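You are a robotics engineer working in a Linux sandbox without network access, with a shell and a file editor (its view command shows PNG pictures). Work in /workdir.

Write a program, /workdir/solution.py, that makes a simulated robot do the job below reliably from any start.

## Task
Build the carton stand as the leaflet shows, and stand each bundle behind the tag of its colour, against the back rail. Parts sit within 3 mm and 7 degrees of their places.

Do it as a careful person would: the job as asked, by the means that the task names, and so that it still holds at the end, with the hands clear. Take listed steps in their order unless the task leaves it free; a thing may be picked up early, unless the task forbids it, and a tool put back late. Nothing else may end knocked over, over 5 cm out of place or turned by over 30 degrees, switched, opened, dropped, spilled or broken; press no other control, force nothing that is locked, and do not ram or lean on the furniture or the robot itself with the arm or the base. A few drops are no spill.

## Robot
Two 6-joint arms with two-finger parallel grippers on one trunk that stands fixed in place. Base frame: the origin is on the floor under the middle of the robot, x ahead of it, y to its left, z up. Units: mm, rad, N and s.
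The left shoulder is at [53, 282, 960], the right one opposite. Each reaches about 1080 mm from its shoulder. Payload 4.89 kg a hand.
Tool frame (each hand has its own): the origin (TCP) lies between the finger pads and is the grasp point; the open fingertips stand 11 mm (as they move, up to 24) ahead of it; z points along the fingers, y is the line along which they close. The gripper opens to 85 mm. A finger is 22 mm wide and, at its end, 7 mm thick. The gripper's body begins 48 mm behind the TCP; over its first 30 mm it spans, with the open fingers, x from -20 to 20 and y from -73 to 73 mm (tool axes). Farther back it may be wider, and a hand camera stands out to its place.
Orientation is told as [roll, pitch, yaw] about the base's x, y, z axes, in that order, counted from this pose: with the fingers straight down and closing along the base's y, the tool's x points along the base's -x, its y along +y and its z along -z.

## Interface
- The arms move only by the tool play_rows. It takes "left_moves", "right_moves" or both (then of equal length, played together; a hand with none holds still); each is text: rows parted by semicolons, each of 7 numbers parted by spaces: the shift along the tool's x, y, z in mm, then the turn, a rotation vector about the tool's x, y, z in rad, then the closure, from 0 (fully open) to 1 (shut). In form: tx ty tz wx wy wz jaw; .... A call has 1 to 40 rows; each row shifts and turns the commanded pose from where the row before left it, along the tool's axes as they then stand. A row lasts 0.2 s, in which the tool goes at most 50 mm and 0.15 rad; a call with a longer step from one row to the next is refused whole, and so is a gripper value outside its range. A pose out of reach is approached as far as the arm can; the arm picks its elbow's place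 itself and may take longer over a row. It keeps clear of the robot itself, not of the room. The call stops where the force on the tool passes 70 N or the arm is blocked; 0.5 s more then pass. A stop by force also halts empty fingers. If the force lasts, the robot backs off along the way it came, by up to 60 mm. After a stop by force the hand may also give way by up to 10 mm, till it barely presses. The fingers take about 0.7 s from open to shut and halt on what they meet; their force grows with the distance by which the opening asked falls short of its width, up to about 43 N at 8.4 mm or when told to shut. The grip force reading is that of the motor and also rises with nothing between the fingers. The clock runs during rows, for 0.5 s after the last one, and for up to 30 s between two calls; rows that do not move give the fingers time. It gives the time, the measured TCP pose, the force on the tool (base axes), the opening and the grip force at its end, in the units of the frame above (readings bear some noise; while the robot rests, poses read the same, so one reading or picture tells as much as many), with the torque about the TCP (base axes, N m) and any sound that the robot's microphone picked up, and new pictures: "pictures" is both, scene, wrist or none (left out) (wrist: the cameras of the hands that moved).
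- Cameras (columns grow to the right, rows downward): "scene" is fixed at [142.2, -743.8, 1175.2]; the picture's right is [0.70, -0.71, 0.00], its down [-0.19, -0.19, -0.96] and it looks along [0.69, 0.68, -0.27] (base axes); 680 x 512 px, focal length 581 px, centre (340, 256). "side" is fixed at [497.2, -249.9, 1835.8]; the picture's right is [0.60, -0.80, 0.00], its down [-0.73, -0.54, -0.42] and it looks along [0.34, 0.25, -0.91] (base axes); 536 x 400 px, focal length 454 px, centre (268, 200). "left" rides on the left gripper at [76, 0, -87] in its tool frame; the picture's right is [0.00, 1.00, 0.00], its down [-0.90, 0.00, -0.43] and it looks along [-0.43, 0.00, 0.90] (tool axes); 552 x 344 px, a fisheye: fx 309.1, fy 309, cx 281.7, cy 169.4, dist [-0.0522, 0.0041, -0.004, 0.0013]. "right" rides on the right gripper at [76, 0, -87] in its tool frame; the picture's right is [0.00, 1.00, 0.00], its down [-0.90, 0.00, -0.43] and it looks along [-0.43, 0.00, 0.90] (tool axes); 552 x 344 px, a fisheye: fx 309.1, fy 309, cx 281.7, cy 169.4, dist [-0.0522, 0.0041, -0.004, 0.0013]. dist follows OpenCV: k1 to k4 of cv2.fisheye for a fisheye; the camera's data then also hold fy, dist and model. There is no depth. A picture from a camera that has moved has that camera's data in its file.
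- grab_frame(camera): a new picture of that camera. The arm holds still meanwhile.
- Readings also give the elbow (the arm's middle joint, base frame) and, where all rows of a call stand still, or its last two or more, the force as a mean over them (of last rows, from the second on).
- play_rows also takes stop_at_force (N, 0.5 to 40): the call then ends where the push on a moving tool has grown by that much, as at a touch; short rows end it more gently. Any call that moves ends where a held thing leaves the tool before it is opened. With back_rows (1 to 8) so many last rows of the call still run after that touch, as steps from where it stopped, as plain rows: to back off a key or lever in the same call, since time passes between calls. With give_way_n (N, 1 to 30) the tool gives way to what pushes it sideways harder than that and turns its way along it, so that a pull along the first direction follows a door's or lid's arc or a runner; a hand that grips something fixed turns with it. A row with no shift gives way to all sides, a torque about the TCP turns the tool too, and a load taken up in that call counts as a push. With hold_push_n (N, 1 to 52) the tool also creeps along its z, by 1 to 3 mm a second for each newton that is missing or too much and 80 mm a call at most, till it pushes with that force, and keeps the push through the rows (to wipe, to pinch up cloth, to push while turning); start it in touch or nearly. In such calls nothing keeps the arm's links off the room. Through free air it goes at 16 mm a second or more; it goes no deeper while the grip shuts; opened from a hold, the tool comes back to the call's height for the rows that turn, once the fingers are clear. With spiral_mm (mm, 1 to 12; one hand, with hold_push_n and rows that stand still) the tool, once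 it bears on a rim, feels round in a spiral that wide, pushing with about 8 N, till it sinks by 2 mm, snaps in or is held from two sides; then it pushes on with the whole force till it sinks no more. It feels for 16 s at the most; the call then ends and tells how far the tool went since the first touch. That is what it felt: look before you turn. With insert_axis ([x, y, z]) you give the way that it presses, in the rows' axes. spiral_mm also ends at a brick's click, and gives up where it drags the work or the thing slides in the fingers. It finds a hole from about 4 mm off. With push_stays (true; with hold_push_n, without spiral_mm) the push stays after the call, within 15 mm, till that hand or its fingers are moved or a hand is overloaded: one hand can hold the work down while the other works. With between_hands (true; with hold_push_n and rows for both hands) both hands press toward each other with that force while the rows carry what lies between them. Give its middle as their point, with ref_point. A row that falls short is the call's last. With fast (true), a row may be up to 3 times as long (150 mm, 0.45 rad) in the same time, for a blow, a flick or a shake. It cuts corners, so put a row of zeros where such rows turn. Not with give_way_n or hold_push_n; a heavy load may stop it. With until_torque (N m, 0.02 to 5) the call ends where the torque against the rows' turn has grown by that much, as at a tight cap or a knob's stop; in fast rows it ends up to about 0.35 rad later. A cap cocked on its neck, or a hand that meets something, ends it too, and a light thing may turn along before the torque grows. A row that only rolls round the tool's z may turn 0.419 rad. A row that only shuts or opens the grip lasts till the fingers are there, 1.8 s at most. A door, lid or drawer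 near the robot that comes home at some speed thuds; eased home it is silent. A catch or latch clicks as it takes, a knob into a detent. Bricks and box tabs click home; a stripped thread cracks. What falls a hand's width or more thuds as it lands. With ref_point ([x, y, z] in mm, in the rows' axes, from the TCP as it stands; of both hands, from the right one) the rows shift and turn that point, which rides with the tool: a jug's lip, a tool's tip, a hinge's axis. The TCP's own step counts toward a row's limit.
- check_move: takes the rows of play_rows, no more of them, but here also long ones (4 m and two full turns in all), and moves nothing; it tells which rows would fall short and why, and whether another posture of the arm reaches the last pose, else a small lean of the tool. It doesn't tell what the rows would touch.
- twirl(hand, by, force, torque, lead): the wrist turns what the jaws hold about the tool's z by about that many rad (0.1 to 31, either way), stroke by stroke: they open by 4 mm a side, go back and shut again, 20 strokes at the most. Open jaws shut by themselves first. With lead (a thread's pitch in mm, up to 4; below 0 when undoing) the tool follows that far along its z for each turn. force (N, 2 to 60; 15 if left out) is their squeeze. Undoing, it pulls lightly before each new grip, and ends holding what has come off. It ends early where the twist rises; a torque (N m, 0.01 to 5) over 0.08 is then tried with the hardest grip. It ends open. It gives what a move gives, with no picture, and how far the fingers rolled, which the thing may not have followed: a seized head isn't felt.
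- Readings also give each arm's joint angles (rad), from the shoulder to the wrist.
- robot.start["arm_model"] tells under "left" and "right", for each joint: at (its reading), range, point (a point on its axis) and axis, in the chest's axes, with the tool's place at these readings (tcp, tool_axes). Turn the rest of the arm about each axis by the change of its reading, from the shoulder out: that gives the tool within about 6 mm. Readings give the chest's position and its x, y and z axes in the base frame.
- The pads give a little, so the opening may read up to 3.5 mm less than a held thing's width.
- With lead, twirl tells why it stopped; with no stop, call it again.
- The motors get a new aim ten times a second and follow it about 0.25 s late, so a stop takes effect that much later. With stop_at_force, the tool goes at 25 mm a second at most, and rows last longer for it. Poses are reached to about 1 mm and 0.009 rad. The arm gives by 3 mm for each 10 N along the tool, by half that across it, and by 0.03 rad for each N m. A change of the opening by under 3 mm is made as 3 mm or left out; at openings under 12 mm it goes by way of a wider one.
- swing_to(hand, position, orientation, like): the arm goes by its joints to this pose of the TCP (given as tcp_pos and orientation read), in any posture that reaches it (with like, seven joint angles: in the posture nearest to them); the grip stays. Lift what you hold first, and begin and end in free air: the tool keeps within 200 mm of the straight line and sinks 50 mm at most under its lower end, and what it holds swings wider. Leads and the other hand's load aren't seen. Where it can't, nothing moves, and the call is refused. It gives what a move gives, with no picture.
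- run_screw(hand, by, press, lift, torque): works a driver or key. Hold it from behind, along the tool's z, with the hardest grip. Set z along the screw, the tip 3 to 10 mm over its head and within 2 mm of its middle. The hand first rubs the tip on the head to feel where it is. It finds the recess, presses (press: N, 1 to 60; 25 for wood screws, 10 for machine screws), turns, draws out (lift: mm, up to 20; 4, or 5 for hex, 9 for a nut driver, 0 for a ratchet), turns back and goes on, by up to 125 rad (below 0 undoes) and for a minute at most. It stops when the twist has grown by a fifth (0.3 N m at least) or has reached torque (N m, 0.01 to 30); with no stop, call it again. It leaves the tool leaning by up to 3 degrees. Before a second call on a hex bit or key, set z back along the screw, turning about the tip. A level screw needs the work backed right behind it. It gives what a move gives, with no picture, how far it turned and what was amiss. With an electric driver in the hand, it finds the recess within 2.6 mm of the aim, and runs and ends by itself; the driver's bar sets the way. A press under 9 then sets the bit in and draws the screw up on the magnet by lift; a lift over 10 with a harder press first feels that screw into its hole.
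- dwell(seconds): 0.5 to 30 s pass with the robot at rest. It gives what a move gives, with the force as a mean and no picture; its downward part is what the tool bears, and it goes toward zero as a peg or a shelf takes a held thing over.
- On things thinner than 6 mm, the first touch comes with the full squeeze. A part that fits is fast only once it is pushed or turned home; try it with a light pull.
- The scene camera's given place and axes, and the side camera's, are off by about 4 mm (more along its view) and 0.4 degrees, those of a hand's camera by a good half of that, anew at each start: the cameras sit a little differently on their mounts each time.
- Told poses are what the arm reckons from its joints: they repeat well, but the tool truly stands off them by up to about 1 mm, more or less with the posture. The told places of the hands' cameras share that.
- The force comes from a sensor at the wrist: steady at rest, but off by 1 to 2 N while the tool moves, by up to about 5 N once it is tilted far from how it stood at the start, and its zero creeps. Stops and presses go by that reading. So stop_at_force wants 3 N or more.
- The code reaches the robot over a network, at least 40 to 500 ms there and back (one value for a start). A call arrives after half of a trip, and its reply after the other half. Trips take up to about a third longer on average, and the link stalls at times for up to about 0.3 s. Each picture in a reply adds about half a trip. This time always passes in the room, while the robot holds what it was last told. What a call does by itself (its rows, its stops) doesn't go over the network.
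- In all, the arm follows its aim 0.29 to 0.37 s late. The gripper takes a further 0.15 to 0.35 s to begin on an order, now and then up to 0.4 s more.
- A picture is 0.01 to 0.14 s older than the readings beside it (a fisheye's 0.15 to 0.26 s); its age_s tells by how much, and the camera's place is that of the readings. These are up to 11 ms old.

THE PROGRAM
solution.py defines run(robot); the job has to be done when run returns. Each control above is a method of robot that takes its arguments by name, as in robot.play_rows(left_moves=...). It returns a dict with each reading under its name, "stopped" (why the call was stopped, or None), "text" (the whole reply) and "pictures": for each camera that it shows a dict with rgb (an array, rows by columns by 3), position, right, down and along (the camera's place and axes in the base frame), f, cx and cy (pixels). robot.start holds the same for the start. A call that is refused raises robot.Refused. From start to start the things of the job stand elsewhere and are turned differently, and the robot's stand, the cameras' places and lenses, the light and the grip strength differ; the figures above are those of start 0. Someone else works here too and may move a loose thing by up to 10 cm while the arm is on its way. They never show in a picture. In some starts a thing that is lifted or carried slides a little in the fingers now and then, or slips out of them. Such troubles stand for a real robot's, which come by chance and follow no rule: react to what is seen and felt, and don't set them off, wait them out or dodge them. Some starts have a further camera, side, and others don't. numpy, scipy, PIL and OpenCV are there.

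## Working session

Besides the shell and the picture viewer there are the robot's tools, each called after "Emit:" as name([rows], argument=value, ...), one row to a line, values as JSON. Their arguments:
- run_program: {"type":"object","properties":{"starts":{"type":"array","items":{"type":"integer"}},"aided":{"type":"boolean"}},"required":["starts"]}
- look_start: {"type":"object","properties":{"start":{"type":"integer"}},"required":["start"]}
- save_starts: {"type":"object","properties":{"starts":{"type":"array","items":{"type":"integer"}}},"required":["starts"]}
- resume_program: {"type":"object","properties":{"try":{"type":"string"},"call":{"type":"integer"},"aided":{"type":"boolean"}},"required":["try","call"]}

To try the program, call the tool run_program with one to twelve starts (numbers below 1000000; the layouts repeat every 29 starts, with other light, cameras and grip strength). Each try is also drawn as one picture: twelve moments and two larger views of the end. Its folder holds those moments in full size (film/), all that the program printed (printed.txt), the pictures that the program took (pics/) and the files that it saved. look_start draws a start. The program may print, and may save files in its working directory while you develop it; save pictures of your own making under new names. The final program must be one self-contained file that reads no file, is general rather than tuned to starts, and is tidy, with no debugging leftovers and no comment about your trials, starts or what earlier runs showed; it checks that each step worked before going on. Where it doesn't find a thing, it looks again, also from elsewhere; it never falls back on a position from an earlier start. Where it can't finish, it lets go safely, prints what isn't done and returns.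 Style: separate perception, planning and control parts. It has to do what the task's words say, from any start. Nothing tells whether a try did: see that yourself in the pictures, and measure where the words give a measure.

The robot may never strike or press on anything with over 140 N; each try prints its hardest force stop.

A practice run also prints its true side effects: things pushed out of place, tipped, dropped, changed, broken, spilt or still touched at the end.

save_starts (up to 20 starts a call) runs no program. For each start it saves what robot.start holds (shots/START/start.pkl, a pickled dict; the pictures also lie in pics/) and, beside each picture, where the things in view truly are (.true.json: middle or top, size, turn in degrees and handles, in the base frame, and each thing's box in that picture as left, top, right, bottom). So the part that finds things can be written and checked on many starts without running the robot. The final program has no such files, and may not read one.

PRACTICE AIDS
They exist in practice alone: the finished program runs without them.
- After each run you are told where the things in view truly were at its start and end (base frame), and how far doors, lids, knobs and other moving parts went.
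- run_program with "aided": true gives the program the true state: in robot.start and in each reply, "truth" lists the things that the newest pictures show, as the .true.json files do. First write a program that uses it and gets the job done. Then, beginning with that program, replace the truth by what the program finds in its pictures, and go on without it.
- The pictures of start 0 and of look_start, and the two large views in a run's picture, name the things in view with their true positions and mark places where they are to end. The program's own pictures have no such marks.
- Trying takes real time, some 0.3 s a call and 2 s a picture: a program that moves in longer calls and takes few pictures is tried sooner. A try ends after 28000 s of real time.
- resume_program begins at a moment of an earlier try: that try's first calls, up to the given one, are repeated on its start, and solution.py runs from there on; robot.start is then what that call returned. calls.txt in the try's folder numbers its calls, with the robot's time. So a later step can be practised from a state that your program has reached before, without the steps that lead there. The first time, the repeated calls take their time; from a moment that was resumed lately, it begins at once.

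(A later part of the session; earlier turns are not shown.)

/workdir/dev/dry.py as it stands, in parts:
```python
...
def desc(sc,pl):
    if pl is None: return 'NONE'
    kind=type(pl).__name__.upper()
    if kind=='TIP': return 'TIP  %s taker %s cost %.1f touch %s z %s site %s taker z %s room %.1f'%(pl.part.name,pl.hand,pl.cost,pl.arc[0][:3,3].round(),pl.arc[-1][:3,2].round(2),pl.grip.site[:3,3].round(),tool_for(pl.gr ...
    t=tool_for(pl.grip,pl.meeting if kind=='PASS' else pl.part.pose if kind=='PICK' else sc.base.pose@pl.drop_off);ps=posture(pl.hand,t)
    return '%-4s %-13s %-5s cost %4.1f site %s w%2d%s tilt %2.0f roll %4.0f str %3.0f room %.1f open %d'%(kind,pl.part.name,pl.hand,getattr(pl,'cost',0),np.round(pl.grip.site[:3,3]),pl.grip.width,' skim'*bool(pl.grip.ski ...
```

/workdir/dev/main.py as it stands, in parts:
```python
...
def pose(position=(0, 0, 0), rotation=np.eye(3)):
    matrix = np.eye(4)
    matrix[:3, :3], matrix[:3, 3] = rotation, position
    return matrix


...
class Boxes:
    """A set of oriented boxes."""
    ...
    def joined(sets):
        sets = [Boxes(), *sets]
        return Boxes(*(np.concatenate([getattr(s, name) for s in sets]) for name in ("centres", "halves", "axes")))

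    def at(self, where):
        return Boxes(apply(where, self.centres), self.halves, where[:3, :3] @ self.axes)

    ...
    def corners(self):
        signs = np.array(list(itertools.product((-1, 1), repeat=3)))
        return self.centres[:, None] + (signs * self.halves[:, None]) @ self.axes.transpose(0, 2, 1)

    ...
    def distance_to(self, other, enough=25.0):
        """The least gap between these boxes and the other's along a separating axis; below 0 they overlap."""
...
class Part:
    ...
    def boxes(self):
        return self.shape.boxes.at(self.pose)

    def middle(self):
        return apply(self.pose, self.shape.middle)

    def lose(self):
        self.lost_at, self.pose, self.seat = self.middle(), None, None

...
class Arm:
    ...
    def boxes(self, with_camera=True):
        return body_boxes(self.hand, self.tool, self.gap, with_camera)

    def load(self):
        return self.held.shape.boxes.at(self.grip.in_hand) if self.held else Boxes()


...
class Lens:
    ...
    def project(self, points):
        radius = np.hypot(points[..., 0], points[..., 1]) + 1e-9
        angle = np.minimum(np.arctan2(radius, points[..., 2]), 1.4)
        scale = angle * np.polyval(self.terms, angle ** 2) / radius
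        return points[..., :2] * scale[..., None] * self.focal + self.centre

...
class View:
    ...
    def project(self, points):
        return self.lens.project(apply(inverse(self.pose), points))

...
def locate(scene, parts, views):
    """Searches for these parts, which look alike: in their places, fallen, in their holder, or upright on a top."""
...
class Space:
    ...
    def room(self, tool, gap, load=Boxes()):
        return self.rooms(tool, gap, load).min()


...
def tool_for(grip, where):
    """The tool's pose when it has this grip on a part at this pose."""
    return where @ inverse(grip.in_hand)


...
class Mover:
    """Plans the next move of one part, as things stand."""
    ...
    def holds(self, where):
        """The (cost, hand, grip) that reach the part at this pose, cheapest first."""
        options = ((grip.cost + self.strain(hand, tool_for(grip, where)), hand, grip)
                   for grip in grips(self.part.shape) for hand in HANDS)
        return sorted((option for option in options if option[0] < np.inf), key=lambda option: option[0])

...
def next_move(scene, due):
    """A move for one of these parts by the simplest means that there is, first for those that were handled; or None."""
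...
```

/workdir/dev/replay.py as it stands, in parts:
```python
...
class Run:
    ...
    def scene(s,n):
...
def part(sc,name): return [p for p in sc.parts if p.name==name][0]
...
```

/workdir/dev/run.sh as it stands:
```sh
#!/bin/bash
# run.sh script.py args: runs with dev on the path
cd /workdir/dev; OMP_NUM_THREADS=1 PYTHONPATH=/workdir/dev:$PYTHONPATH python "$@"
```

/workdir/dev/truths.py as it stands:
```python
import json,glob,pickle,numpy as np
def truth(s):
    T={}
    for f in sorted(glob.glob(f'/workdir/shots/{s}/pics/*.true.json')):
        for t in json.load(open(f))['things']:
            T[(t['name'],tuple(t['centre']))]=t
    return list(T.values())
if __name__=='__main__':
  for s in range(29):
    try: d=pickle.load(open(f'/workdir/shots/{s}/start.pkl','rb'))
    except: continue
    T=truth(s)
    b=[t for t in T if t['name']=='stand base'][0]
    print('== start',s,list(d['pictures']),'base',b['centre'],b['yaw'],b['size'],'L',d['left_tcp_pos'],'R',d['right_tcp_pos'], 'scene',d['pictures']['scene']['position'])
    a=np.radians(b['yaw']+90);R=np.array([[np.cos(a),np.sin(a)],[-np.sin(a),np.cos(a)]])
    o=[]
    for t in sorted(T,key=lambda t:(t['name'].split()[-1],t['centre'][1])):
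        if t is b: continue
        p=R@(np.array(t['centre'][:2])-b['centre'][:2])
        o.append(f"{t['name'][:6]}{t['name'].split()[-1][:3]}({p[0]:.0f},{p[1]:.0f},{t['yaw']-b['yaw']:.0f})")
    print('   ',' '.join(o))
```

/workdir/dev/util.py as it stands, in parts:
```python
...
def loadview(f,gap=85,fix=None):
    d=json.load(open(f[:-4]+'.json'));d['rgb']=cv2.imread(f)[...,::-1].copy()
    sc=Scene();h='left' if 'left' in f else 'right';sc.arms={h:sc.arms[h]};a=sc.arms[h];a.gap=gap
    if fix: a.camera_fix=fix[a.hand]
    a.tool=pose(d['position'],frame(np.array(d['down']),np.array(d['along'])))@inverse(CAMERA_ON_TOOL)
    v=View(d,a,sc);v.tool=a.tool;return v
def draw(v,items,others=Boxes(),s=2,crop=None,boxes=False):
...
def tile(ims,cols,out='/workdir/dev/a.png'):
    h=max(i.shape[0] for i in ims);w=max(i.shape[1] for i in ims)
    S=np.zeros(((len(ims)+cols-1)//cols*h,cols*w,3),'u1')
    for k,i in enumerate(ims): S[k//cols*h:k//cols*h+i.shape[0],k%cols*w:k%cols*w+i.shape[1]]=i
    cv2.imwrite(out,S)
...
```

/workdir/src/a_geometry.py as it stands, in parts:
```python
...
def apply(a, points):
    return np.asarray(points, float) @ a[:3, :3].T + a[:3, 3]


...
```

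```bash
cd /workdir; cat src/c_robot.py; cat src/f_control.py; cat dev/util.py dev/dry.py dev/drop.py
```

```text
# ---- The arm and the hand ------------------------------------------------------------

SHOULDERS = {"left": np.array([60.0, 420.0, 960.0]), "right": np.array([60.0, -420.0, 960.0])}
UPPER_ARM, FOREARM, WRIST_LINK, WRIST_TO_TCP = 425.0, 392.0, 100.0, 242.0
WRIST_INSET, FOREARM_INSET = 134.0, 7.0
FINGERS_DOWN = np.diag([-1.0, 1.0, -1.0])
FULL_GAP = 85.0
CAMERA_ON_TOOL = pose((76, 0, -87), np.column_stack([Y, unit(np.array([-0.902, 0, -0.431])),
                                                     unit(np.array([-0.431, 0, 0.902]))]))

Posture = namedtuple("Posture", "stretch bend roll joints")


def posture(hand, tool):
    """How the arm stands, elbow up, for a pose of its tool.

    stretch is the distance that the upper arm and the forearm span, bend the sine of the middle
    wrist joint, roll the last joint's angle, joints the points from the elbow to the gripper.
    """
    inward = -1.0 if hand == "left" else 1.0
    pointing = tool[:3, 2]
    centre = tool[:3, 3] - WRIST_TO_TCP * pointing - SHOULDERS[hand]
    heading = np.arctan2(centre[1], centre[0]) - inward * np.arcsin(min(1.0, WRIST_INSET / np.hypot(*centre[:2])))
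    ahead = np.array([np.cos(heading), np.sin(heading), 0])
    aside = np.array([-ahead[1], ahead[0], 0])
    link = np.array([-pointing[2] * aside[1], pointing[2] * aside[0], pointing[0] * aside[1] - pointing[1] * aside[0]])
    bend = np.linalg.norm(link)
    link = link / (bend + 1e-9)
    wrist = centre - WRIST_LINK * link
    stretch = np.hypot(wrist @ ahead, wrist[2])
    cosine = (stretch ** 2 + UPPER_ARM ** 2 - FOREARM ** 2) / (2 * stretch * UPPER_ARM)
    rise = np.arctan2(wrist[2], wrist @ ahead) + np.arccos(np.clip(cosine, -1, 1))
    elbow = UPPER_ARM * (np.cos(rise) * ahead + np.sin(rise) * Z) + inward * FOREARM_INSET * aside
    joints = [elbow, wrist - inward * (WRIST_INSET - FOREARM_INSET) * aside, wrist, centre, centre + 130 * pointing]
    roll = np.arctan2(link @ tool[:3, 1], -link @ tool[:3, 0])
    return Posture(stretch, bend, roll, np.array(joints) + SHOULDERS[hand])


def arm_boxes(hand, tool):
    joints = posture(hand, tool).joints
    bars = [Boxes.bar(a - overhang * unit(b - a), b + 40 * unit(b - a), unit(np.cross(b - a, Z + 0.01 * X)), 84, 84)
            for a, b, overhang in zip(joints[:3], joints[1:4], (40, 62, 50))]
    return Boxes.joined(bars + [Boxes.spanning((-38, 38, -38, 38, -300, -160)).at(tool)])


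def fingertip(gap):
    """How far the fingertips stand ahead of the TCP at this opening."""
    return 24.3 - 57.5 * (1 - np.sqrt(1 - ((gap / 2 - 5.5) / 57.5) ** 2))


@lru_cache(maxsize=None)
def gripper_boxes(gap):
    """The gripper in its tool frame, for an opening in whole mm; the last two boxes are the camera's."""
    tip, inner = fingertip(gap), gap / 2
    elbow_y, elbow_z = np.interp(gap, (0, 43, 85), (57, 62, 63)), np.interp(gap, (0, 43, 85), (-65, -77, -90))
    parts = []
    for s in (1, -1):
        parts += [Boxes.spanning((-11, 11, s * inner, s * (inner + 7.5), tip - 38, tip),
                                 (-10, 10, s * (inner + 7.5), s * (inner + 13.5), tip - 41, tip - 5.5),
                                 (-15, 15, s * (inner + 1), s * (inner + 31), tip - 54, tip - 42)),
                  Boxes.bar((0, s * (inner + 26), tip - 47), (0, s * elbow_y, elbow_z), X, 27, 12),
                  Boxes.bar((0, s * (inner + 8), tip - 52), (0, s * 13, -77), X, 39, 13),
                  Boxes.bar((0, s * (elbow_y + 6), elbow_z), (0, s * 30, -84), X, 27, 16)]
    parts += [Boxes.spanning((-19, 19, -26, 26, -103, -49), (-19, 19, -42, 42, -103, -70),
                             (-36, 36, -36, 36, -160, -103), (-55, -31, -19, 19, -121, -84)),
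              Boxes.bar((38, 0, -123), (70, 0, -109), Y, 16, 9),
              Boxes([0, 0, -12], [20, 13, 13]).at(CAMERA_ON_TOOL)]
    return Boxes.joined(parts)


def body_boxes(hand, tool, gap, with_camera=True):
    gripper = gripper_boxes(round(gap))
    gripper = gripper if with_camera else gripper.only(slice(0, -2))
    return Boxes.joined([gripper.at(tool), arm_boxes(hand, tool)])


# in_hand is the part's pose in the tool frame. site lies in the part, between the pads, its y along the closing
# line. A grip that skims is for a thin part that lies flat: the fingertips go down to what it lies on.
Grip = namedtuple("Grip", "in_hand width site skims cost")


class Arm:
    """Where an arm stands, what it holds and how its camera truly sits on it."""

    def __init__(self, hand):
        self.hand, self.tool, self.gap, self.force = hand, None, FULL_GAP, np.zeros(3)
        self.held, self.grip = None, None
        self.lens, self.camera_fix = None, np.eye(4)

    def boxes(self, with_camera=True):
        return body_boxes(self.hand, self.tool, self.gap, with_camera)

    def load(self):
        return self.held.shape.boxes.at(self.grip.in_hand) if self.held else Boxes()


# ---- The scene -----------------------------------------------------------------------

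SHUNNED = 5.0  # the cost of going again where something went wrong
NOWHERE = np.outer((1, -1), (np.inf, np.inf))  # the least and the greatest x and y of nothing
CLUTTER = 55.0  # the height of the small things that lie beside the kit


class Scene:
    """All that is known of the bench: the parts, the arms and the room that is left alone."""

    def __init__(self):
        self.arms = {hand: Arm(hand) for hand in HANDS}
        self.base, self.hoops, self.rail, self.tags, self.bundles = kit_parts()
        self.parts = [self.base, *self.hoops, self.rail, *self.tags, *self.bundles]
        self.level = None  # the height of the board on which the kit stands
        self.spread = NOWHERE  # the least and the greatest x and y of the kit as laid out
        self.taken_stock = False  # whether all parts have been found once
        self.fence = Boxes()
        self.shunned = []  # (hand, pose of its tool) wherever something went wrong

    def other(self, arm):
        return next(other for other in self.arms.values() if other is not arm)

    def holder_of(self, part):
        return next((arm for arm in self.arms.values() if arm.held is part), None)

    def located(self):
        return [part for part in self.parts if part.pose is not None]

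    def seated(self):
        return [part for part in self.parts if part.seat is not None]

    def missing(self):
        return [part for part in self.parts if part.pose is None]

    def solids(self, without=()):
        return Boxes.joined([part.boxes() for part in self.located() if part not in without]
                            + [part.holder for part in self.parts])

    def set_base(self, where):
        self.base.pose = where
        for part in self.seated():
            part.pose = where @ part.seat

    def shun(self, hand, tool):
        self.shunned.append((hand, tool))

    def aversion(self, hand, tool):
        """A cost for a pose of the tool, by how often something went wrong close to it."""
        return SHUNNED * sum(own == hand and close(tool, bad, 12, 8 * DEG) for own, bad in self.shunned)

    def on_bench(self, points):
        """Which points lie over the stretch of the bench that the kit takes up, beside it or before it."""
        (_, right), (back, left) = self.spread + np.outer((-1, 1), (20, 200)) if self.taken_stock else -NOWHERE
        return (points[..., 0] < back) & (points[..., 1] > right) & (points[..., 1] < left)

    def fence_in(self, unsure=False):
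        """Leaves the room over the kit free; if unsure where the parts are, only the room over the tallest.

        Behind the kit the fence leans back, as the leaflet does. It gives way to a part that has fallen off the board.
        """
        unmoved = [boxes for part in self.located() for boxes in (part.holder, part.boxes())[:1 + (part.picked_at is None)]]
        corners = Boxes.joined(unmoved).corners().reshape(-1, 3)[:, :2]
        self.spread = np.array([np.minimum(corners.min(0), self.spread[0]), np.maximum(corners.max(0), self.spread[1])])
        (front, right), (back, left), level = *self.spread, self.level
        corners = self.solids().corners().reshape(-1, 3)
        spans = [(front - 20, back + 10, right - 10, left + 5, 0, level),
                 (0, 2000, -2000, 2000, 0, level + TALLEST if unsure else min(level, corners[:, 2].min() + 0.5))]
        for side, edge in ((1, left), (-1, right)):
            x, y = np.vstack([corners[side * (corners[:, 1] - edge) > 20, :2] * (1, side), (0, side * edge)]).max(0)
            spans += [(0, 2000, side * (y + 90), side * 2000, 0, level + TALLEST),
                      (x + 50, 2000, edge + side * 90, side * 2000, 0, level + CLUTTER)]
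        leaflet = Boxes.spanning((0, 300, -2000, 2000, 0, 320)).at(pose((back + 25, 0, level), turn(25 * DEG * Y)))
        self.fence = Boxes.joined([Boxes.spanning(*spans), leaflet])


# ======================================================================================
# Control
# ======================================================================================

ROWS_PER_CALL = 40
BRISK, CARRYING, CAREFUL, CREEPING = 40.0, 30.0, 5.0, 2.0  # mm a row
SWING = 0.12  # rad a row
PAD_GIVE = 3.5  # the opening may read this much less than the width of what is held


class Trouble(Exception):
    """A step did not go as planned."""


def glide(a, b, stride):
    """One pose for each row on the straight way from a to b; fast ways begin and end gently."""
    distance, angle = gap_between(a, b)
    rows = max(distance / stride, angle / min(SWING, stride / 150))
    steps = np.ones(int(rows) + 1)
    if stride > CAREFUL and rows > 0.3:
        steps = np.r_[0.3, 0.7, np.ones(max(0, int(np.ceil(rows - 2)))), 0.7, 0.3]
    return [between(a, b, share) for share in np.cumsum(steps) / steps.sum()]


class Driver:
    """Plays motions on the robot and keeps the arms' state up to date from its replies."""

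    def __init__(self, robot, scene):
        self.robot, self.scene, self.arms = robot, scene, scene.arms
        self.read(robot.start)
        self.aims = {hand: arm.tool for hand, arm in self.arms.items()}  # the poses that the arms were last told
        self.jaws = {hand: float(np.clip(1 - arm.gap / FULL_GAP, 0, 1)) for hand, arm in self.arms.items()}

    def read(self, reply):
        for hand, arm in self.arms.items():
            rotation = Rotation.from_euler("xyz", reply[f"{hand}_orientation"]).as_matrix() @ FINGERS_DOWN
            arm.tool, arm.gap = pose(reply[f"{hand}_tcp_pos"], rotation), reply[f"{hand}_finger_gap"]
            arm.force = np.array(reply[f"{hand}_contact_force"])
            if arm.held:
                arm.held.pose = arm.tool @ arm.grip.in_hand

    def look(self, arm):
        picture = self.robot.grab_frame(camera=arm.hand)["pictures"][arm.hand]
        view = View(picture, arm, self.scene)
        arm.lens = view.lens
        return view

    def play(self, arm, poses, **options):
        """Plays one call that leads through the poses; gives the reply."""
        rows = []
        for a, b in zip([self.aims[arm.hand], *poses], poses):
            step = inverse(a) @ b
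            rows.append(" ".join(f"{n:.5f}" for n in (*step[:3, 3], *rotvec_of(step[:3, :3]), self.jaws[arm.hand])))
        try:
            reply = self.robot.play_rows(**{f"{arm.hand}_moves": ";".join(rows)}, **options)
        except self.robot.Refused as refusal:
            raise Trouble(f"a move of the {arm.hand} arm was refused: {refusal}") from refusal
        passed = [arm.tool, *poses]
        self.read(reply)
        self.aims[arm.hand] = arm.tool if reply["stopped"] else poses[-1]
        for each in self.arms.values():
            self.check_hold(each, passed if each is arm else [each.tool])
        return reply

    @staticmethod
    def check_hold(arm, passed):
        """Takes the part as lost if the fingers have closed on nothing; it fell a few rows before the arm stopped."""
        part = arm.held
        if part and arm.gap < arm.grip.width - PAD_GIVE:
            last = np.argmin([gap_between(tool, arm.tool)[0] for tool in passed])
            part.pose, arm.held = passed[max(0, last - 4)] @ arm.grip.in_hand, None
            part.lose()
            raise Trouble(f"the {part.name} slipped out of the {arm.hand} hand")

    def move(self, arm, legs, guard=None):
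        """Goes straight to each (pose, stride) in turn; gives why the arm stopped short, or None.

        With a guard, in N, it stops at a touch of that force.
        """
        poses = [self.aims[arm.hand]]
        for corner, stride in legs:
            poses += glide(poses[-1], corner, stride)
        poses = [*poses[1:], poses[-1]]
        for first in range(0, len(poses), ROWS_PER_CALL):
            options = {"stop_at_force": guard} if guard else {}
            stopped = self.play(arm, poses[first:first + ROWS_PER_CALL], **options)["stopped"]
            if stopped:
                return stopped
        return None

    def travel(self, arm, corners):
        """Moves through free air and trues the told pose by where the arm came to rest; gives why it stopped short."""
        stopped = self.move(arm, [(corner, CARRYING if arm.held else BRISK) for corner in corners])
        distance, angle = gap_between(self.aims[arm.hand], arm.tool)
        self.aims[arm.hand] = between(self.aims[arm.hand], arm.tool, 1.0 if distance > 2 or angle > 0.015 else 0.4)
        return stopped

    def set_gap(self, arm, gap):
        self.jaws[arm.hand] = float(np.clip(1 - gap / FULL_GAP, 0, 1))
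        self.play(arm, [self.aims[arm.hand]] * 3)

    def feel_for_hole(self, arm):
        """Presses the held part down and feels round until it sinks in."""
        down = arm.tool[:3, :3].T @ -Z
        self.play(arm, [self.aims[arm.hand]] * 3, hold_push_n=10, spiral_mm=4, insert_axis=down.tolist())
        self.aims[arm.hand] = arm.tool


import sys;sys.path.insert(0,'/workdir/dev')
from main import *
import main,json,pickle,glob,time
np.set_printoptions(precision=2,suppress=True,linewidth=200)
def loadview(f,gap=85,fix=None):
    d=json.load(open(f[:-4]+'.json'));d['rgb']=cv2.imread(f)[...,::-1].copy()
    sc=Scene();h='left' if 'left' in f else 'right';sc.arms={h:sc.arms[h]};a=sc.arms[h];a.gap=gap
    if fix: a.camera_fix=fix[a.hand]
    a.tool=pose(d['position'],frame(np.array(d['down']),np.array(d['along'])))@inverse(CAMERA_ON_TOOL)
    v=View(d,a,sc);v.tool=a.tool;return v
def draw(v,items,others=Boxes(),s=2,crop=None,boxes=False):
    im=cv2.resize(np.clip(v.rgb*1.1,0,255).astype('u1'),None,fx=s,fy=s,interpolation=cv2.INTER_CUBIC)
    for k,(sh,w) in enumerate(items):
        rest=[a.boxes.at(b) for j,(a,b) in enumerate(items) if j!=k]
        e=find_edges(v,v.pose,sh,w,Boxes.joined([others,v.blind,*rest]),1)
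        for p,f,m in zip(v.project(e.points),e.found,e.miss):
            cv2.circle(im,tuple(np.round((p+.5)*s-.5).astype(int)),1,(0,255,0) if f and abs(m)<1.2 else (255,0,255),-1)
    if boxes:
        for p in v.project(v.blind.only(slice(0,14)).skin(5)): cv2.circle(im,tuple(np.round((p+.5)*s).astype(int)),0,(0,255,255),-1)
    if crop: im=im[crop[1]*s:crop[3]*s,crop[0]*s:crop[2]*s]
    return im[...,::-1].copy()
def tile(ims,cols,out='/workdir/dev/a.png'):
    h=max(i.shape[0] for i in ims);w=max(i.shape[1] for i in ims)
    S=np.zeros(((len(ims)+cols-1)//cols*h,cols*w,3),'u1')
    for k,i in enumerate(ims): S[k//cols*h:k//cols*h+i.shape[0],k%cols*w:k%cols*w+i.shape[1]]=i
    cv2.imwrite(out,S)
def P6(p): return np.r_[p[:3,3],rotvec_of(p[:3,:3])/DEG]
from util import *
from truths import truth
def scene_of(s):
    sc=Scene();T=truth(s)
    d=pickle.load(open(f'/workdir/shots/{s}/start.pkl','rb'))
    for h,a in sc.arms.items():
        a.tool=pose(d[h+'_tcp_pos'],FINGERS_DOWN);a.lens=Lens(d['pictures'][h])
    hs=list(sc.hoops);sc.level=758
    for t in sorted(T,key=lambda t:t['name']!='stand base'):
        n=t['name'];yaw=(t['yaw']+90)*DEG;c=t['centre']
        if n=='stand base': sc.set_base(pose((c[0],c[1],780),turn(yaw*Z)));continue
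        if n=='wire hoop':p=hs.pop(0)
        elif n=='back rail':p=sc.rail
        elif 'size tag' in n:p=[q for q in sc.tags if q.shape.tint==n.split()[0]][0]
        elif 'bundle' in n:p=[q for q in sc.bundles if q.shape.tint==n.split('-')[0]][0]
        else: continue
        note(sc,p,pose((c[0],c[1],t['foot_top_z'][0]),turn(yaw*Z)))
    sc.fence_in()
    return sc
def desc(sc,pl):
    if pl is None: return 'NONE'
    kind=type(pl).__name__.upper()
    if kind=='TIP': return 'TIP  %s taker %s cost %.1f touch %s z %s site %s taker z %s room %.1f'%(pl.part.name,pl.hand,pl.cost,pl.arc[0][:3,3].round(),pl.arc[-1][:3,2].round(2),pl.grip.site[:3,3].round(),tool_for(pl.grip,pl.tilted)[:3,2].round(2),pl.access.room)
    t=tool_for(pl.grip,pl.meeting if kind=='PASS' else pl.part.pose if kind=='PICK' else sc.base.pose@pl.drop_off);ps=posture(pl.hand,t)
    return '%-4s %-13s %-5s cost %4.1f site %s w%2d%s tilt %2.0f roll %4.0f str %3.0f room %.1f open %d'%(kind,pl.part.name,pl.hand,getattr(pl,'cost',0),np.round(pl.grip.site[:3,3]),pl.grip.width,' skim'*bool(pl.grip.skims),np.arccos(-t[2,2])/DEG,ps.roll/DEG,ps.stretch,pl.access.room,pl.access.opening)+(' lean %.0f'%(np.arccos(min(1,pl.drop_off[2,2]))/DEG) if kind=='PUT' else ' at %s'%t[:3,3].round())


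# ---------------- dev: deliberate drops ----------------
_KINDS=%KINDS%
_play2=Driver.play
def _droplay(self,arm,poses,**o):
    if 'rng' not in _S:
        _S['rng']=rng=np.random.default_rng(int(self.robot.start['pictures']['left']['rgb'].sum())%1000003)
        _S['todo']={k:[int(rng.integers(n)),rng.random()<0.15] for k,n in (('hoop',5),('rail',1),('tag',4),('bundle',4)) if k in _KINDS};_S['seen']=[]
    p=arm.held;rng=_S['rng']
    if p and p not in _S['seen']: _S['seen'].append(p)
    if p and p.kind in _S['todo'] and len(poses)>6:
        k,at_lift=_S['todo'][p.kind]
        if [q for q in _S['seen'] if q.kind==p.kind].index(p)==k and (at_lift or not o):
            del _S['todo'][p.kind]
            cut=int(rng.integers(2,len(poses)-2));poses=poses[:cut+3];rows=[]
            for i,(a,b) in enumerate(zip([self.aims[arm.hand],*poses],poses)):
                st=inverse(a)@b;j=self.jaws[arm.hand] if i<cut else 1-(arm.grip.width+5)/FULL_GAP
                rows.append(" ".join(f"{n:.5f}" for n in (*st[:3,3],*rotvec_of(st[:3,:3]),j)))
            passed=[arm.tool,*poses]
            self.robot.play_rows(**{f"{arm.hand}_moves":";".join(rows)})
            r=self.robot.play_rows(**{f"{arm.hand}_moves":"0 0 0 0 0 0 %f;0 0 0 0 0 0 %f"%((self.jaws[arm.hand],)*2)});_S['n']+=2
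            self.read(r);self.aims[arm.hand]=arm.tool
            _log('DROP',p.name,'at',(poses[cut]@arm.grip.in_hand)[:3,3].round(),'gap',arm.gap,loud=True)
            self.check_hold(arm,passed)
            return dict(r,stopped='left the tool')
    return _play2(self,arm,poses,**o)
Driver.play=_droplay
def _found(self,*a):
    for p in self.scene.parts[1:]:
        if p.picked_at is not None and p.seat is None and not self.scene.holder_of(p) and p.pose is not None: _log('FOUND',p.name,p.middle().round(),'up',p.pose[2,:3].round(2),loud=True)
_wrap(Job,'survey',after=_found)
```

```bash
cd /workdir/dev; cat > w1.py <<'E'
from replay import *
from dry import desc
def wedge99():
    r=Run('045_start99');sc=r.scene(max(k for k in r.snaps if k<=196));tag=part(sc,'red tag')
    for a in sc.arms.values(): a.held=None
    fix={h:a.camera_fix for h,a in sc.arms.items()}
    d='/workdir/runs/044_start99/pics/'
    views=[loadview(d+n+'.png',24,fix) for n in ('241_right','243_right','245_right','247_left','249_left','251_left','254_left','256_left','258_right','260_right')]
    tag.pose=pose((770,80,790));tag.lose()
    locate(sc,[tag],views)
    return sc,tag,views
if __name__=='__main__':
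    sc,tag,views=wedge99()
    print(tag.pose,tag.middle());print(tag.boxes().corners())
    for p in sc.parts:
        if len(p.holder.centres): print(p.name,p.holder.centres,p.holder.halves,tag.boxes().distance_to(p.holder))
    m=Mover(sc,tag)
    hs=m.holds(tag.pose);print(len(hs))
    rs=sorted([(m.spaces[h].room(tool_for(g,tag.pose),g.width),c,h,g) for c,h,g in hs],key=lambda x:-x[0])
    for r_,c,h,g in rs[:30]: print('%.1f %.1f'%(r_,c),h,g.width,g.skims,g.site[:3,3],g.site[:3,2],tool_for(g,tag.pose)[:3,2])
    print(desc(sc,next_move(sc,[tag])))
    pickle.dump(tag.pose,open('w99.pkl','wb'))
    tile([draw(v,[(tag.shape,tag.pose)],Boxes.joined(p.holder for p in sc.parts),s=1) for v in views[3:9]],3)
E
./run.sh w1.py
```

```text
[[ -0.39  -0.56  -0.73 797.12]
 [  0.01  -0.8    0.6   55.79]
 [ -0.92   0.23   0.32 765.16]
 [  0.     0.     0.     1.  ]] [778.82  70.8  773.18]
[[[807.76  69.34 764.08]
  [771.15  99.37 780.12]
  [788.83  42.16 771.76]
  [752.22  72.19 787.8 ]
  [805.41  69.42 758.56]
  [768.8   99.45 774.6 ]
  [786.48  42.24 766.24]
  [749.87  72.27 782.28]]]
hoop 1 [[862.15 178.76 770.78]] [[65. 25. 12.]] 25.0
hoop 2 [[860.51 223.6  770.78]] [[65. 25. 12.]] 25.0
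hoop 3 [[863.84 134.21 770.78]] [[65. 25. 12.]] 24.03424489902597
hoop 4 [[865.16  89.   770.78]] [[65. 25. 12.]] -6.981694723119823
hoop 5 [[866.71  43.94 770.78]] [[65. 25. 12.]] -4.141213266916225
green tag [[735.06  96.76 767.98]] [[24. 32.  9.]] 0.7280484528841953
blue tag [[730.66 224.76 767.98]] [[24. 32.  9.]] 25.0
orange tag [[737.29  32.58 767.98]] [[24. 32.  9.]] 0.7065697303893117
red tag [[732.87 160.6  767.98]] [[24. 32.  9.]] 25.0
200
0.3 7.6 left 34.0 True [ 0.  0. 38.] [1. 0. 0.] [-0.26 -0.09 -0.96]
0.3 8.4 left 34.0 True [ 0.  0. 38.] [1. 0. 0.] [-0.26 -0.09 -0.96]
0.3 9.0 left 34.0 True [ 0.  0. 38.] [1. 0. 0.] [-0.12 -0.19 -0.97]
0.3 9.7 left 34.0 True [ 0.  0. 38.] [1. 0. 0.] [-0.12 -0.19 -0.97]
-0.1 15.6 right 34.0 True [ 0.  0. 38.] [1. 0. 0.] [ 0.44 -0.51 -0.74]
-0.1 15.9 right 34.0 True [ 0.  0. 38.] [1. 0. 0.] [ 0.44 -0.51 -0.74]
-0.2 10.4 left 34.0 True [ 0.  0. 38.] [1. 0. 0.] [ 0.03 -0.29 -0.96]
-0.2 11.2 left 34.0 True [ 0.  0. 38.] [1. 0. 0.] [ 0.03 -0.29 -0.96]
-0.2 11.4 right 34.0 True [ 0.  0. 38.] [1. 0. 0.] [ 0.03 -0.29 -0.96]
-0.2 11.7 right 34.0 True [ 0.  0. 38.] [1. 0. 0.] [ 0.03 -0.29 -0.96]
-0.2 13.8 right 34.0 True [ 0.  0. 38.] [1. 0. 0.] [ 0.31 -0.45 -0.84]
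-0.2 14.1 right 34.0 True [ 0.  0. 38.] [1. 0. 0.] [ 0.31 -0.45 -0.84]
-0.3 6.6 left 34.0 True [ 0.  0. 38.] [1. 0. 0.] [-0.39  0.01 -0.92]
-0.3 7.4 left 34.0 True [ 0.  0. 38.] [1. 0. 0.] [-0.39  0.01 -0.92]
-1.0 12.0 left 34.0 True [ 0.  0. 38.] [1. 0. 0.] [ 0.17 -0.38 -0.91]
-1.0 12.5 right 34.0 True [ 0.  0. 38.] [1. 0. 0.] [ 0.17 -0.38 -0.91]
-1.0 12.7 right 34.0 True [ 0.  0. 38.] [1. 0. 0.] [ 0.17 -0.38 -0.91]
-1.0 12.8 left 34.0 True [ 0.  0. 38.] [1. 0. 0.] [ 0.17 -0.38 -0.91]
-6.1 3.2 left 34.0 False [ 0.  0. 41.] [-0. -0. -1.] [ 0.03 -0.29 -0.96]
-6.1 3.9 left 34.0 False [ 0.  0. 41.] [-0. -0. -1.] [ 0.03 -0.29 -0.96]
-6.1 4.0 right 34.0 False [ 0.  0. 41.] [-0. -0. -1.] [ 0.03 -0.29 -0.96]
-6.1 4.2 right 34.0 False [ 0.  0. 41.] [-0. -0. -1.] [ 0.03 -0.29 -0.96]
-7.5 3.9 right 34.0 False [ 0.  0. 41.] [-0. -0. -1.] [ 0.17 -0.38 -0.91]
-7.5 4.1 left 34.0 False [ 0.  0. 41.] [-0. -0. -1.] [ 0.17 -0.38 -0.91]
-7.5 3.4 left 34.0 False [ 0.  0. 41.] [-0. -0. -1.] [ 0.17 -0.38 -0.91]
-7.5 3.6 right 34.0 False [ 0.  0. 41.] [-0. -0. -1.] [ 0.17 -0.38 -0.91]
-8.4 6.6 right 50.0 False [ 0.  8. 25.] [-0. -1. -0.] [ 0.06  0.52 -0.85]
-8.4 6.8 left 50.0 False [ 0.  8. 25.] [-0. -1. -0.] [ 0.06  0.52 -0.85]
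-8.4 6.9 left 50.0 False [ 0.  8. 25.] [-0. -1. -0.] [ 0.06  0.52 -0.85]
-8.4 7.3 right 50.0 False [ 0.  8. 25.] [-0. -1. -0.] [ 0.06  0.52 -0.85]
NONE
```

```bash
cd /workdir/dev; python - <<'E'
import json,glob
T=json.load(open(glob.glob('/workdir/shots/12/pics/*left.true.json')[0]))
for t in (T if isinstance(T,list) else T['things']):
    if 'holder' in t['name'] or 'hoop' in t['name']: print({k:v for k,v in t.items() if k!='box'})
E
cat > w2.py <<'E'
from w1 import *
sc,tag,views=wedge99()
def wire(v,b,im,s,col):
    for c in b.corners():
        for i in range(8):
            for k in (1,2,4):
                if not i&k:
                    pts=v.project(np.linspace(c[i],c[i|k],30))
                    cv2.polylines(im,[np.round((pts+.5)*s-.5).astype(np.int32)],False,col,1)
hp=[p for p in sc.hoops];c=np.mean([p.holder.centres[0] for p in hp],0);A=hp[0].holder.axes[0]
tp=[p for p in sc.tags];c2=np.mean([p.holder.centres[0] for p in tp],0)
print(c,c2,sc.level,A)
ims=[]
for v in (views[3],views[8],views[4],views[9]):
    s=3;im=cv2.resize(np.clip(v.rgb*1.3,0,255).astype('u1'),None,fx=s,fy=s,interpolation=cv2.INTER_CUBIC)[...,::-1].copy()
    wire(v,Boxes([0,0,0],[65,115,12]).at(pose(c,hp[0].picked_at[:3,:3])),im,s,(0,255,0))
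    wire(v,Boxes([0,0,0],[24,128,9]).at(pose(c2,hp[0].picked_at[:3,:3])),im,s,(255,255,0))
    p=np.round(v.project(np.array([[815,130,770.]]))[0]*s).astype(int);x,y=np.clip(p-[400,300],0,[552*s-800,344*s-600])
    ims.append(im[y:y+600,x:x+800])
tile(ims,2)
E
./run.sh w2.py
```

```text
{'name': 'wire hoop', 'centre': [860.0, 223.0, 805.0], 'size': [6.0, 98.0, 86.0], 'yaw': -88.0, 'tilt': 0, 'foot_top_z': [762.0, 848.0]}
{'name': 'wire hoop', 'centre': [862.0, 178.0, 805.0], 'size': [6.0, 98.0, 86.0], 'yaw': -88.0, 'tilt': 0, 'foot_top_z': [762.0, 848.0]}
{'name': 'wire hoop', 'centre': [864.0, 133.0, 805.0], 'size': [6.0, 98.0, 86.0], 'yaw': -88.0, 'tilt': 0, 'foot_top_z': [762.0, 848.0]}
{'name': 'wire hoop', 'centre': [865.0, 88.0, 805.0], 'size': [6.0, 98.0, 86.0], 'yaw': -88.0, 'tilt': 0, 'foot_top_z': [762.0, 848.0]}
{'name': 'wire hoop', 'centre': [867.0, 43.0, 805.0], 'size': [6.0, 98.0, 86.0], 'yaw': -88.0, 'tilt': 0, 'foot_top_z': [762.0, 848.0]}
{'name': 'tag holder', 'centre': [734.0, 127.0, 767.0], 'size': [246.0, 48.0, 18.0], 'yaw': -88.0, 'tilt': 0, 'foot_top_z': [758.0, 776.0]}
[863.67 133.9  770.78] [733.97 128.68 767.98] 758.9762971895176 [[ 1.   -0.03  0.  ]
 [ 0.03  1.   -0.  ]
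 [-0.    0.    1.  ]]
```

View /workdir/dev/a.png

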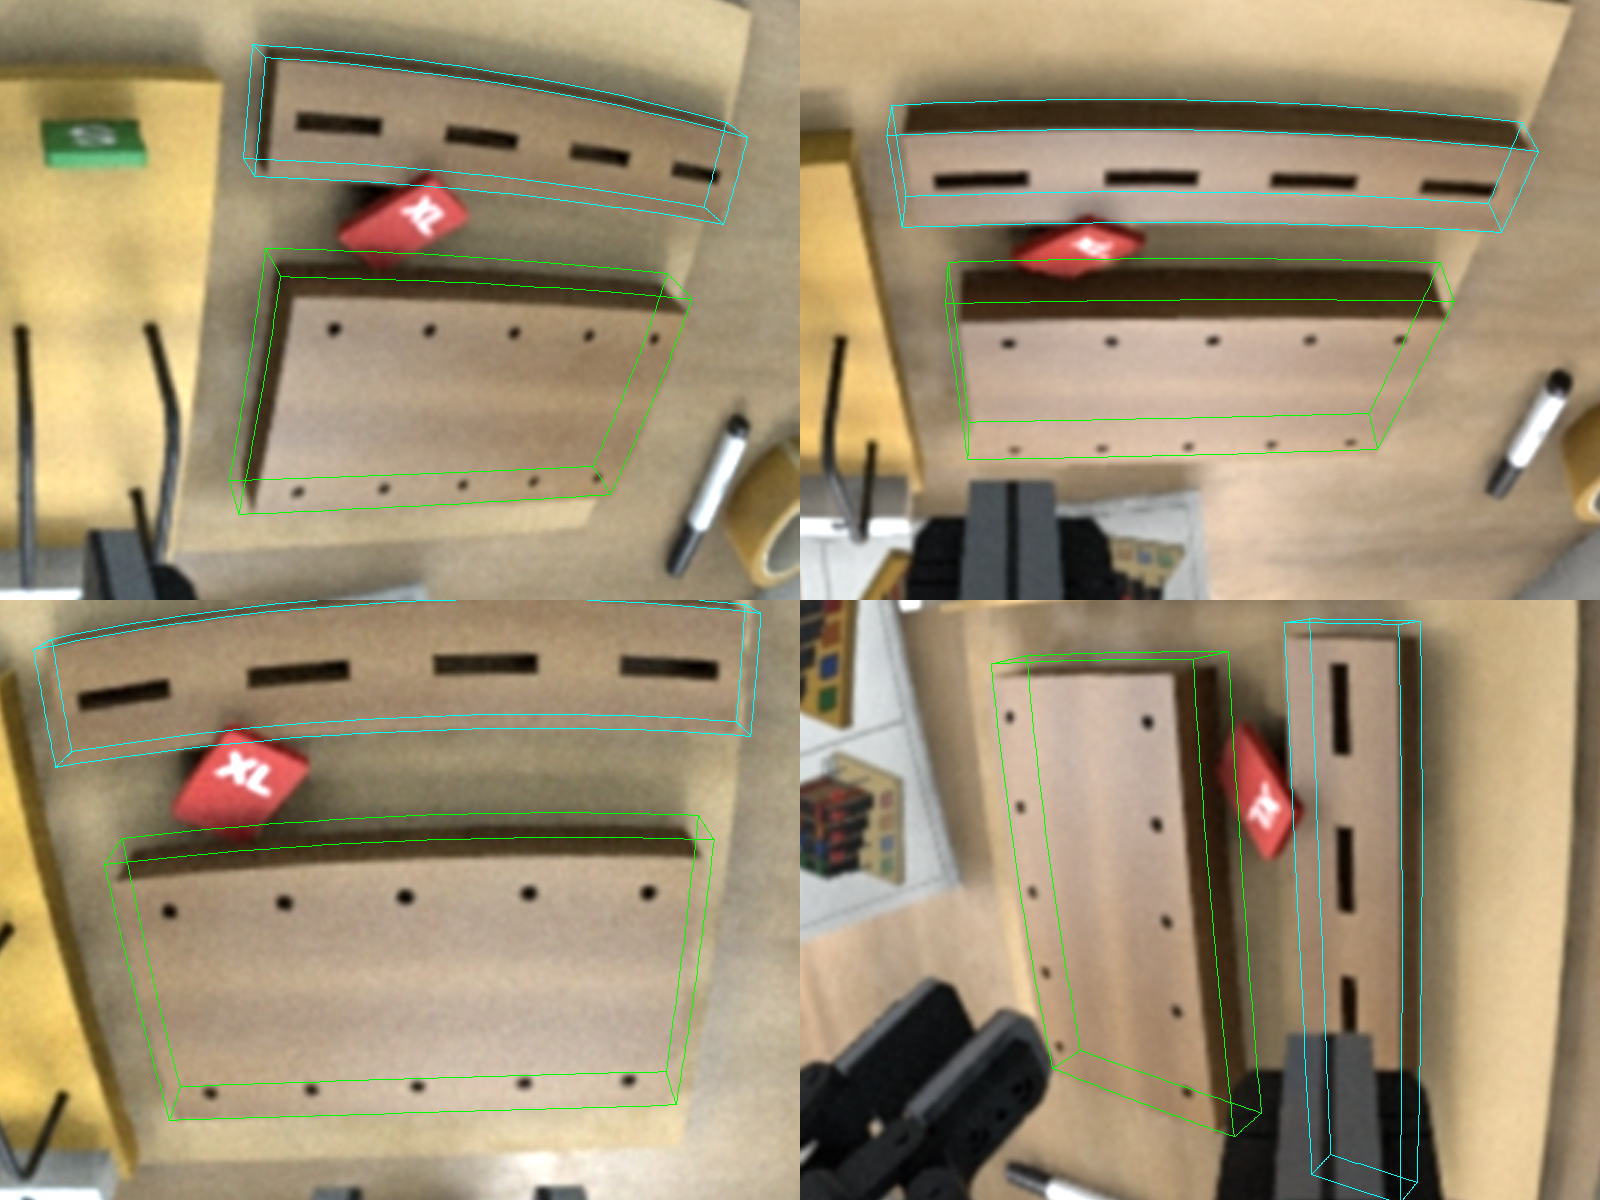

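```bash
cd /workdir/dev; cat > w3.py <<'E'
from w1 import *
from scipy.optimize import least_squares
sc,tag,views=wedge99()
hp=[p for p in sc.hoops];c=np.mean([p.holder.centres[0] for p in hp],0);F=pose((c[0],c[1],sc.level),hp[0].picked_at[:3,:3])
def off(v):
    s=3;p=np.round(v.project(np.array([[815,130,770.]]))[0]*s).astype(int);return np.clip(p-[400,300],0,[552*s-800,344*s-600])
# top corners read from the overlay picture (tile coordinates)
obs=[(3,(-1,-1),(295,296)),(3,(1,-1),(248,508)),(8,(-1,-1),(961-800,321)),(8,(-1,1),(1445-800,316)),(4,(-1,1),(700,856-600)),(4,(-1,-1),(119,881-600)),(9,(-1,1),(1174-800,675-600)),(9,(1,1),(1003-800,676-600))]
def res(x):
    out=[]
    for k,(a,b),px in obs:
        v=views[k];q=(np.array(px)+off(v)+.5)/3-.5
        out+=list(v.project(apply(F,np.array([[a*x[0]+x[3],b*x[1]+x[4],x[2]]])))[0]-q)
    return out
r=least_squares(res,[58,110,22,0,0]);print(r.x,np.round(r.fun,1))
E
./run.sh w3.py; sed -n '/^class Boxes/,$p' ../src/a_geometry.py; sed -n 380,445p ../src/d_perception.py
```

```text
[ 89.    79.68 -79.26 106.56 -26.33] [-22.9   6.2 -18.8  12.9   7.3 -21.4 -61.2 -20.4 -58.7  15.6  30.9  12.   13.2  81.6   4.7  67.3]
class Boxes:
    """A set of oriented boxes."""

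    def __init__(self, centres=(), halves=(), axes=None):
        self.centres = np.array(centres, float).reshape(-1, 3)
        self.halves = np.array(halves, float).reshape(-1, 3)
        self.axes = np.tile(np.eye(3), (len(self.centres), 1, 1)) if axes is None else axes

    @staticmethod
    def spanning(*spans):
        """Boxes along the axes, each given as (x0, x1, y0, y1, z0, z1)."""
        spans = np.array(spans, float).reshape(-1, 3, 2)
        return Boxes(spans.mean(2), abs(spans[..., 1] - spans[..., 0]) / 2)

    @staticmethod
    def bar(a, b, across, width, thickness):
        """One box from a to b, of this width along the direction across."""
        a, b = np.array(a, float), np.array(b, float)
        halves = [thickness / 2, width / 2, np.linalg.norm(b - a) / 2]
        return Boxes((a + b) / 2, halves, frame(across, b - a)[None])

    @staticmethod
    def joined(sets):
        sets = [Boxes(), *sets]
        return Boxes(*(np.concatenate([getattr(s, name) for s in sets]) for name in ("centres", "halves", "axes")))

    def at(self, where):
        return Boxes(apply(where, self.centres), self.halves, where[:3, :3] @ self.axes)

    def grown(self, by):
        return Boxes(self.centres, self.halves + by, self.axes)

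    def only(self, keep):
        return Boxes(self.centres[keep], self.halves[keep], self.axes[keep])

    def corners(self):
        signs = np.array(list(itertools.product((-1, 1), repeat=3)))
        return self.centres[:, None] + (signs * self.halves[:, None]) @ self.axes.transpose(0, 2, 1)

    def extents(self):
        return np.einsum("bij,bj->bi", abs(self.axes), self.halves)

    def hides(self, eye, points):
        """Which points have a box between them and the eye."""
        low, high = np.vstack([points, eye]).min(0), np.vstack([points, eye]).max(0)
        extents = self.extents()
        near = self.only(((self.centres + extents > low) & (self.centres - extents < high)).all(1))
        start = (eye - near.centres)[:, None] @ near.axes
        way = (points - eye) @ near.axes + 1e-9
        first, second = (-near.halves[:, None] - start) / way, (near.halves[:, None] - start) / way
        enter, leave = np.minimum(first, second).max(2), np.maximum(first, second).min(2)
        return ((enter < leave) & (enter < 1) & (leave > 0)).any(0)

    def distance_to(self, other, enough=25.0):
        """The least gap between these boxes and the other's along a separating axis; below 0 they overlap."""
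        apart = abs(self.centres[:, None] - other.centres) - self.extents()[:, None] - other.extents()
        i, j = np.nonzero(apart.max(2, initial=-np.inf) < enough)
        if not len(i):
            return enough
        a, b = self.axes[i].transpose(0, 2, 1), other.axes[j].transpose(0, 2, 1)
        crossed = np.cross(a[:, :, None], b[:, None]).reshape(-1, 9, 3)
        axes = unit(np.concatenate([a, b, crossed], 1) + 1e-6 * Z).transpose(0, 2, 1)
        gaps = (abs((other.centres[j] - self.centres[i])[:, None] @ axes)
                - self.halves[i, None] @ abs(a @ axes) - other.halves[j, None] @ abs(b @ axes))
        return min(enough, gaps.max(2).min())


def on_its_sides(where):
    """The rail's pose rolled about its length till it lies level, on a wide side and on a narrow one."""
    along = where[:3, 1]
    level = unit(np.cross(along, Z))
    return [pose(where[:3, 3], frame(along, up)) for up in (level, np.cross(level, along))]


def search_fallen(views, shape, spot, level, others, cell=3.0):
    """First guesses at the shape's pose, best first, however it may lie round this spot.

    Poses are drawn by chance through the space that has the shape's tint, and the best are bred on.
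    Faces count as they are turned up to the light: they should have the tint, and what is beside them not.
    """
    size = np.array([130, 130, 68])
    corner = np.r_[spot[:2] - cell * size[:2] / 2, level - 3.5 * cell]
    tint = tinted_cells(views, shape.tint, corner + cell * np.indices(size).transpose(1, 2, 3, 0), others)
    tint = np.pad(tint[1:-1, 1:-1, 1:-1], 1)
    tinted = tint > 0.35
    if tinted.sum() < 10:
        return []
    distance, chance = distance_transform_edt(~tinted) * cell, np.random.default_rng(0)
    some = chance.choice(np.flatnonzero(shape.tints == shape.tint), 40 if shape.wires else 64, replace=False)
    outward = np.cross(shape.along, Y)[some] if shape.wires else shape.outward[some]
    core = shape.points[some] - shape.middle - (0 if shape.wires else 2.5 * outward + shape.normals[some])
    probes = np.vstack([core, core + 9 * outward])

    def scores(middles, rotations, blur):
        at = (middles[:, None] + probes @ rotations.transpose(0, 2, 1) - corner) / cell
        inner, outer = np.split(np.ravel_multi_index(np.round(at).astype(int).transpose(2, 0, 1), size, mode="clip"), 2, 1)
        merit = np.exp(-0.5 * (distance.flat[inner] / blur) ** 2) + tint.flat[inner] - tint.flat[outer]
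        light = np.clip(0.25 + rotations[:, 2] @ shape.normals[some].T, 0, 1)
        return (light * merit * (at[:, :len(core), 2] > -1)).sum(1) / light.sum(1)

    draws = 80000
    rotations = Rotation.from_quat(chance.normal(size=(draws, 4))).as_matrix()
    middles = corner + cell * chance.choice(np.argwhere(tinted), draws) - np.einsum("nij,nj->ni", rotations, chance.choice(core, draws))
    worth = scores(middles, rotations, 8)
    for blur, keep in ((8, 1200), (7, 800), (6, 500), (5, 300), (4, 200), (3, 150), (2.5, 100), (2, 60), (2, 60)):
        best = np.argsort(-worth)[:keep].repeat(30)
        twists = chance.normal(0, 0.7 * blur, (len(best), 6)) * chance.random((len(best), 1))
        middles = middles[best] + twists[:, :3]
        rotations = Rotation.from_rotvec(twists[:, 3:] / core.std(0).max() / 1.5).as_matrix() @ rotations[best]
        worth = scores(middles, rotations, blur)
        best = worth.reshape(keep, 30).argmax(1) + 30 * np.arange(keep)
        middles, rotations, worth = middles[best], rotations[best], worth[best]
    found, guesses = [pose(middles[k], rotations[k]) for k in np.argsort(-worth)], []
    for guess in [way for where in found for way in (*on_its_sides(where), where)] if shape.kind == "rail" else found:
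        guess = guess @ pose(-shape.middle)
        if all(np.linalg.norm(apply(guess, shape.points[some])[:, None] - apply(other, shape.points), axis=2).min(1).max() > 5
               for other in guesses):
            guesses.append(guess)
        if len(guesses) == 9:
            break
    return guesses


# ---- Keeping track of the parts ------------------------------------------------------

def resting(shape, where, level):
    """The nearest pose in which the shape lies flat on a top at this level."""
    axis = np.argmax(abs(where[2, :3]))
    up = where[:3, axis] * np.sign(where[2, axis])
    flat = pose(where[:3, 3], turn(unit(np.cross(up, Z)) * np.arccos(min(up[2], 1))) @ where[:3, :3])
    return shifted(flat, (level - shape.boxes.at(flat).corners()[..., 2].min()) * Z)
```

```bash
cd /workdir/dev; sed -i 's/(9,(-1,1),(1174/(9,(-1,-1),(1174/; s/(9,(1,1),(1003/(9,(1,-1),(1003/' w3.py; ./run.sh w3.py
```

```text
[ 57.31 109.72  27.06  -0.98   0.5 ] [-0.4 -0.3  2.  -1.  -0.4 -0.7 -0.9 -0.1  0.6  0.9 -0.1  0.1  0.6 -0.5 -1.8 -0.2]
```

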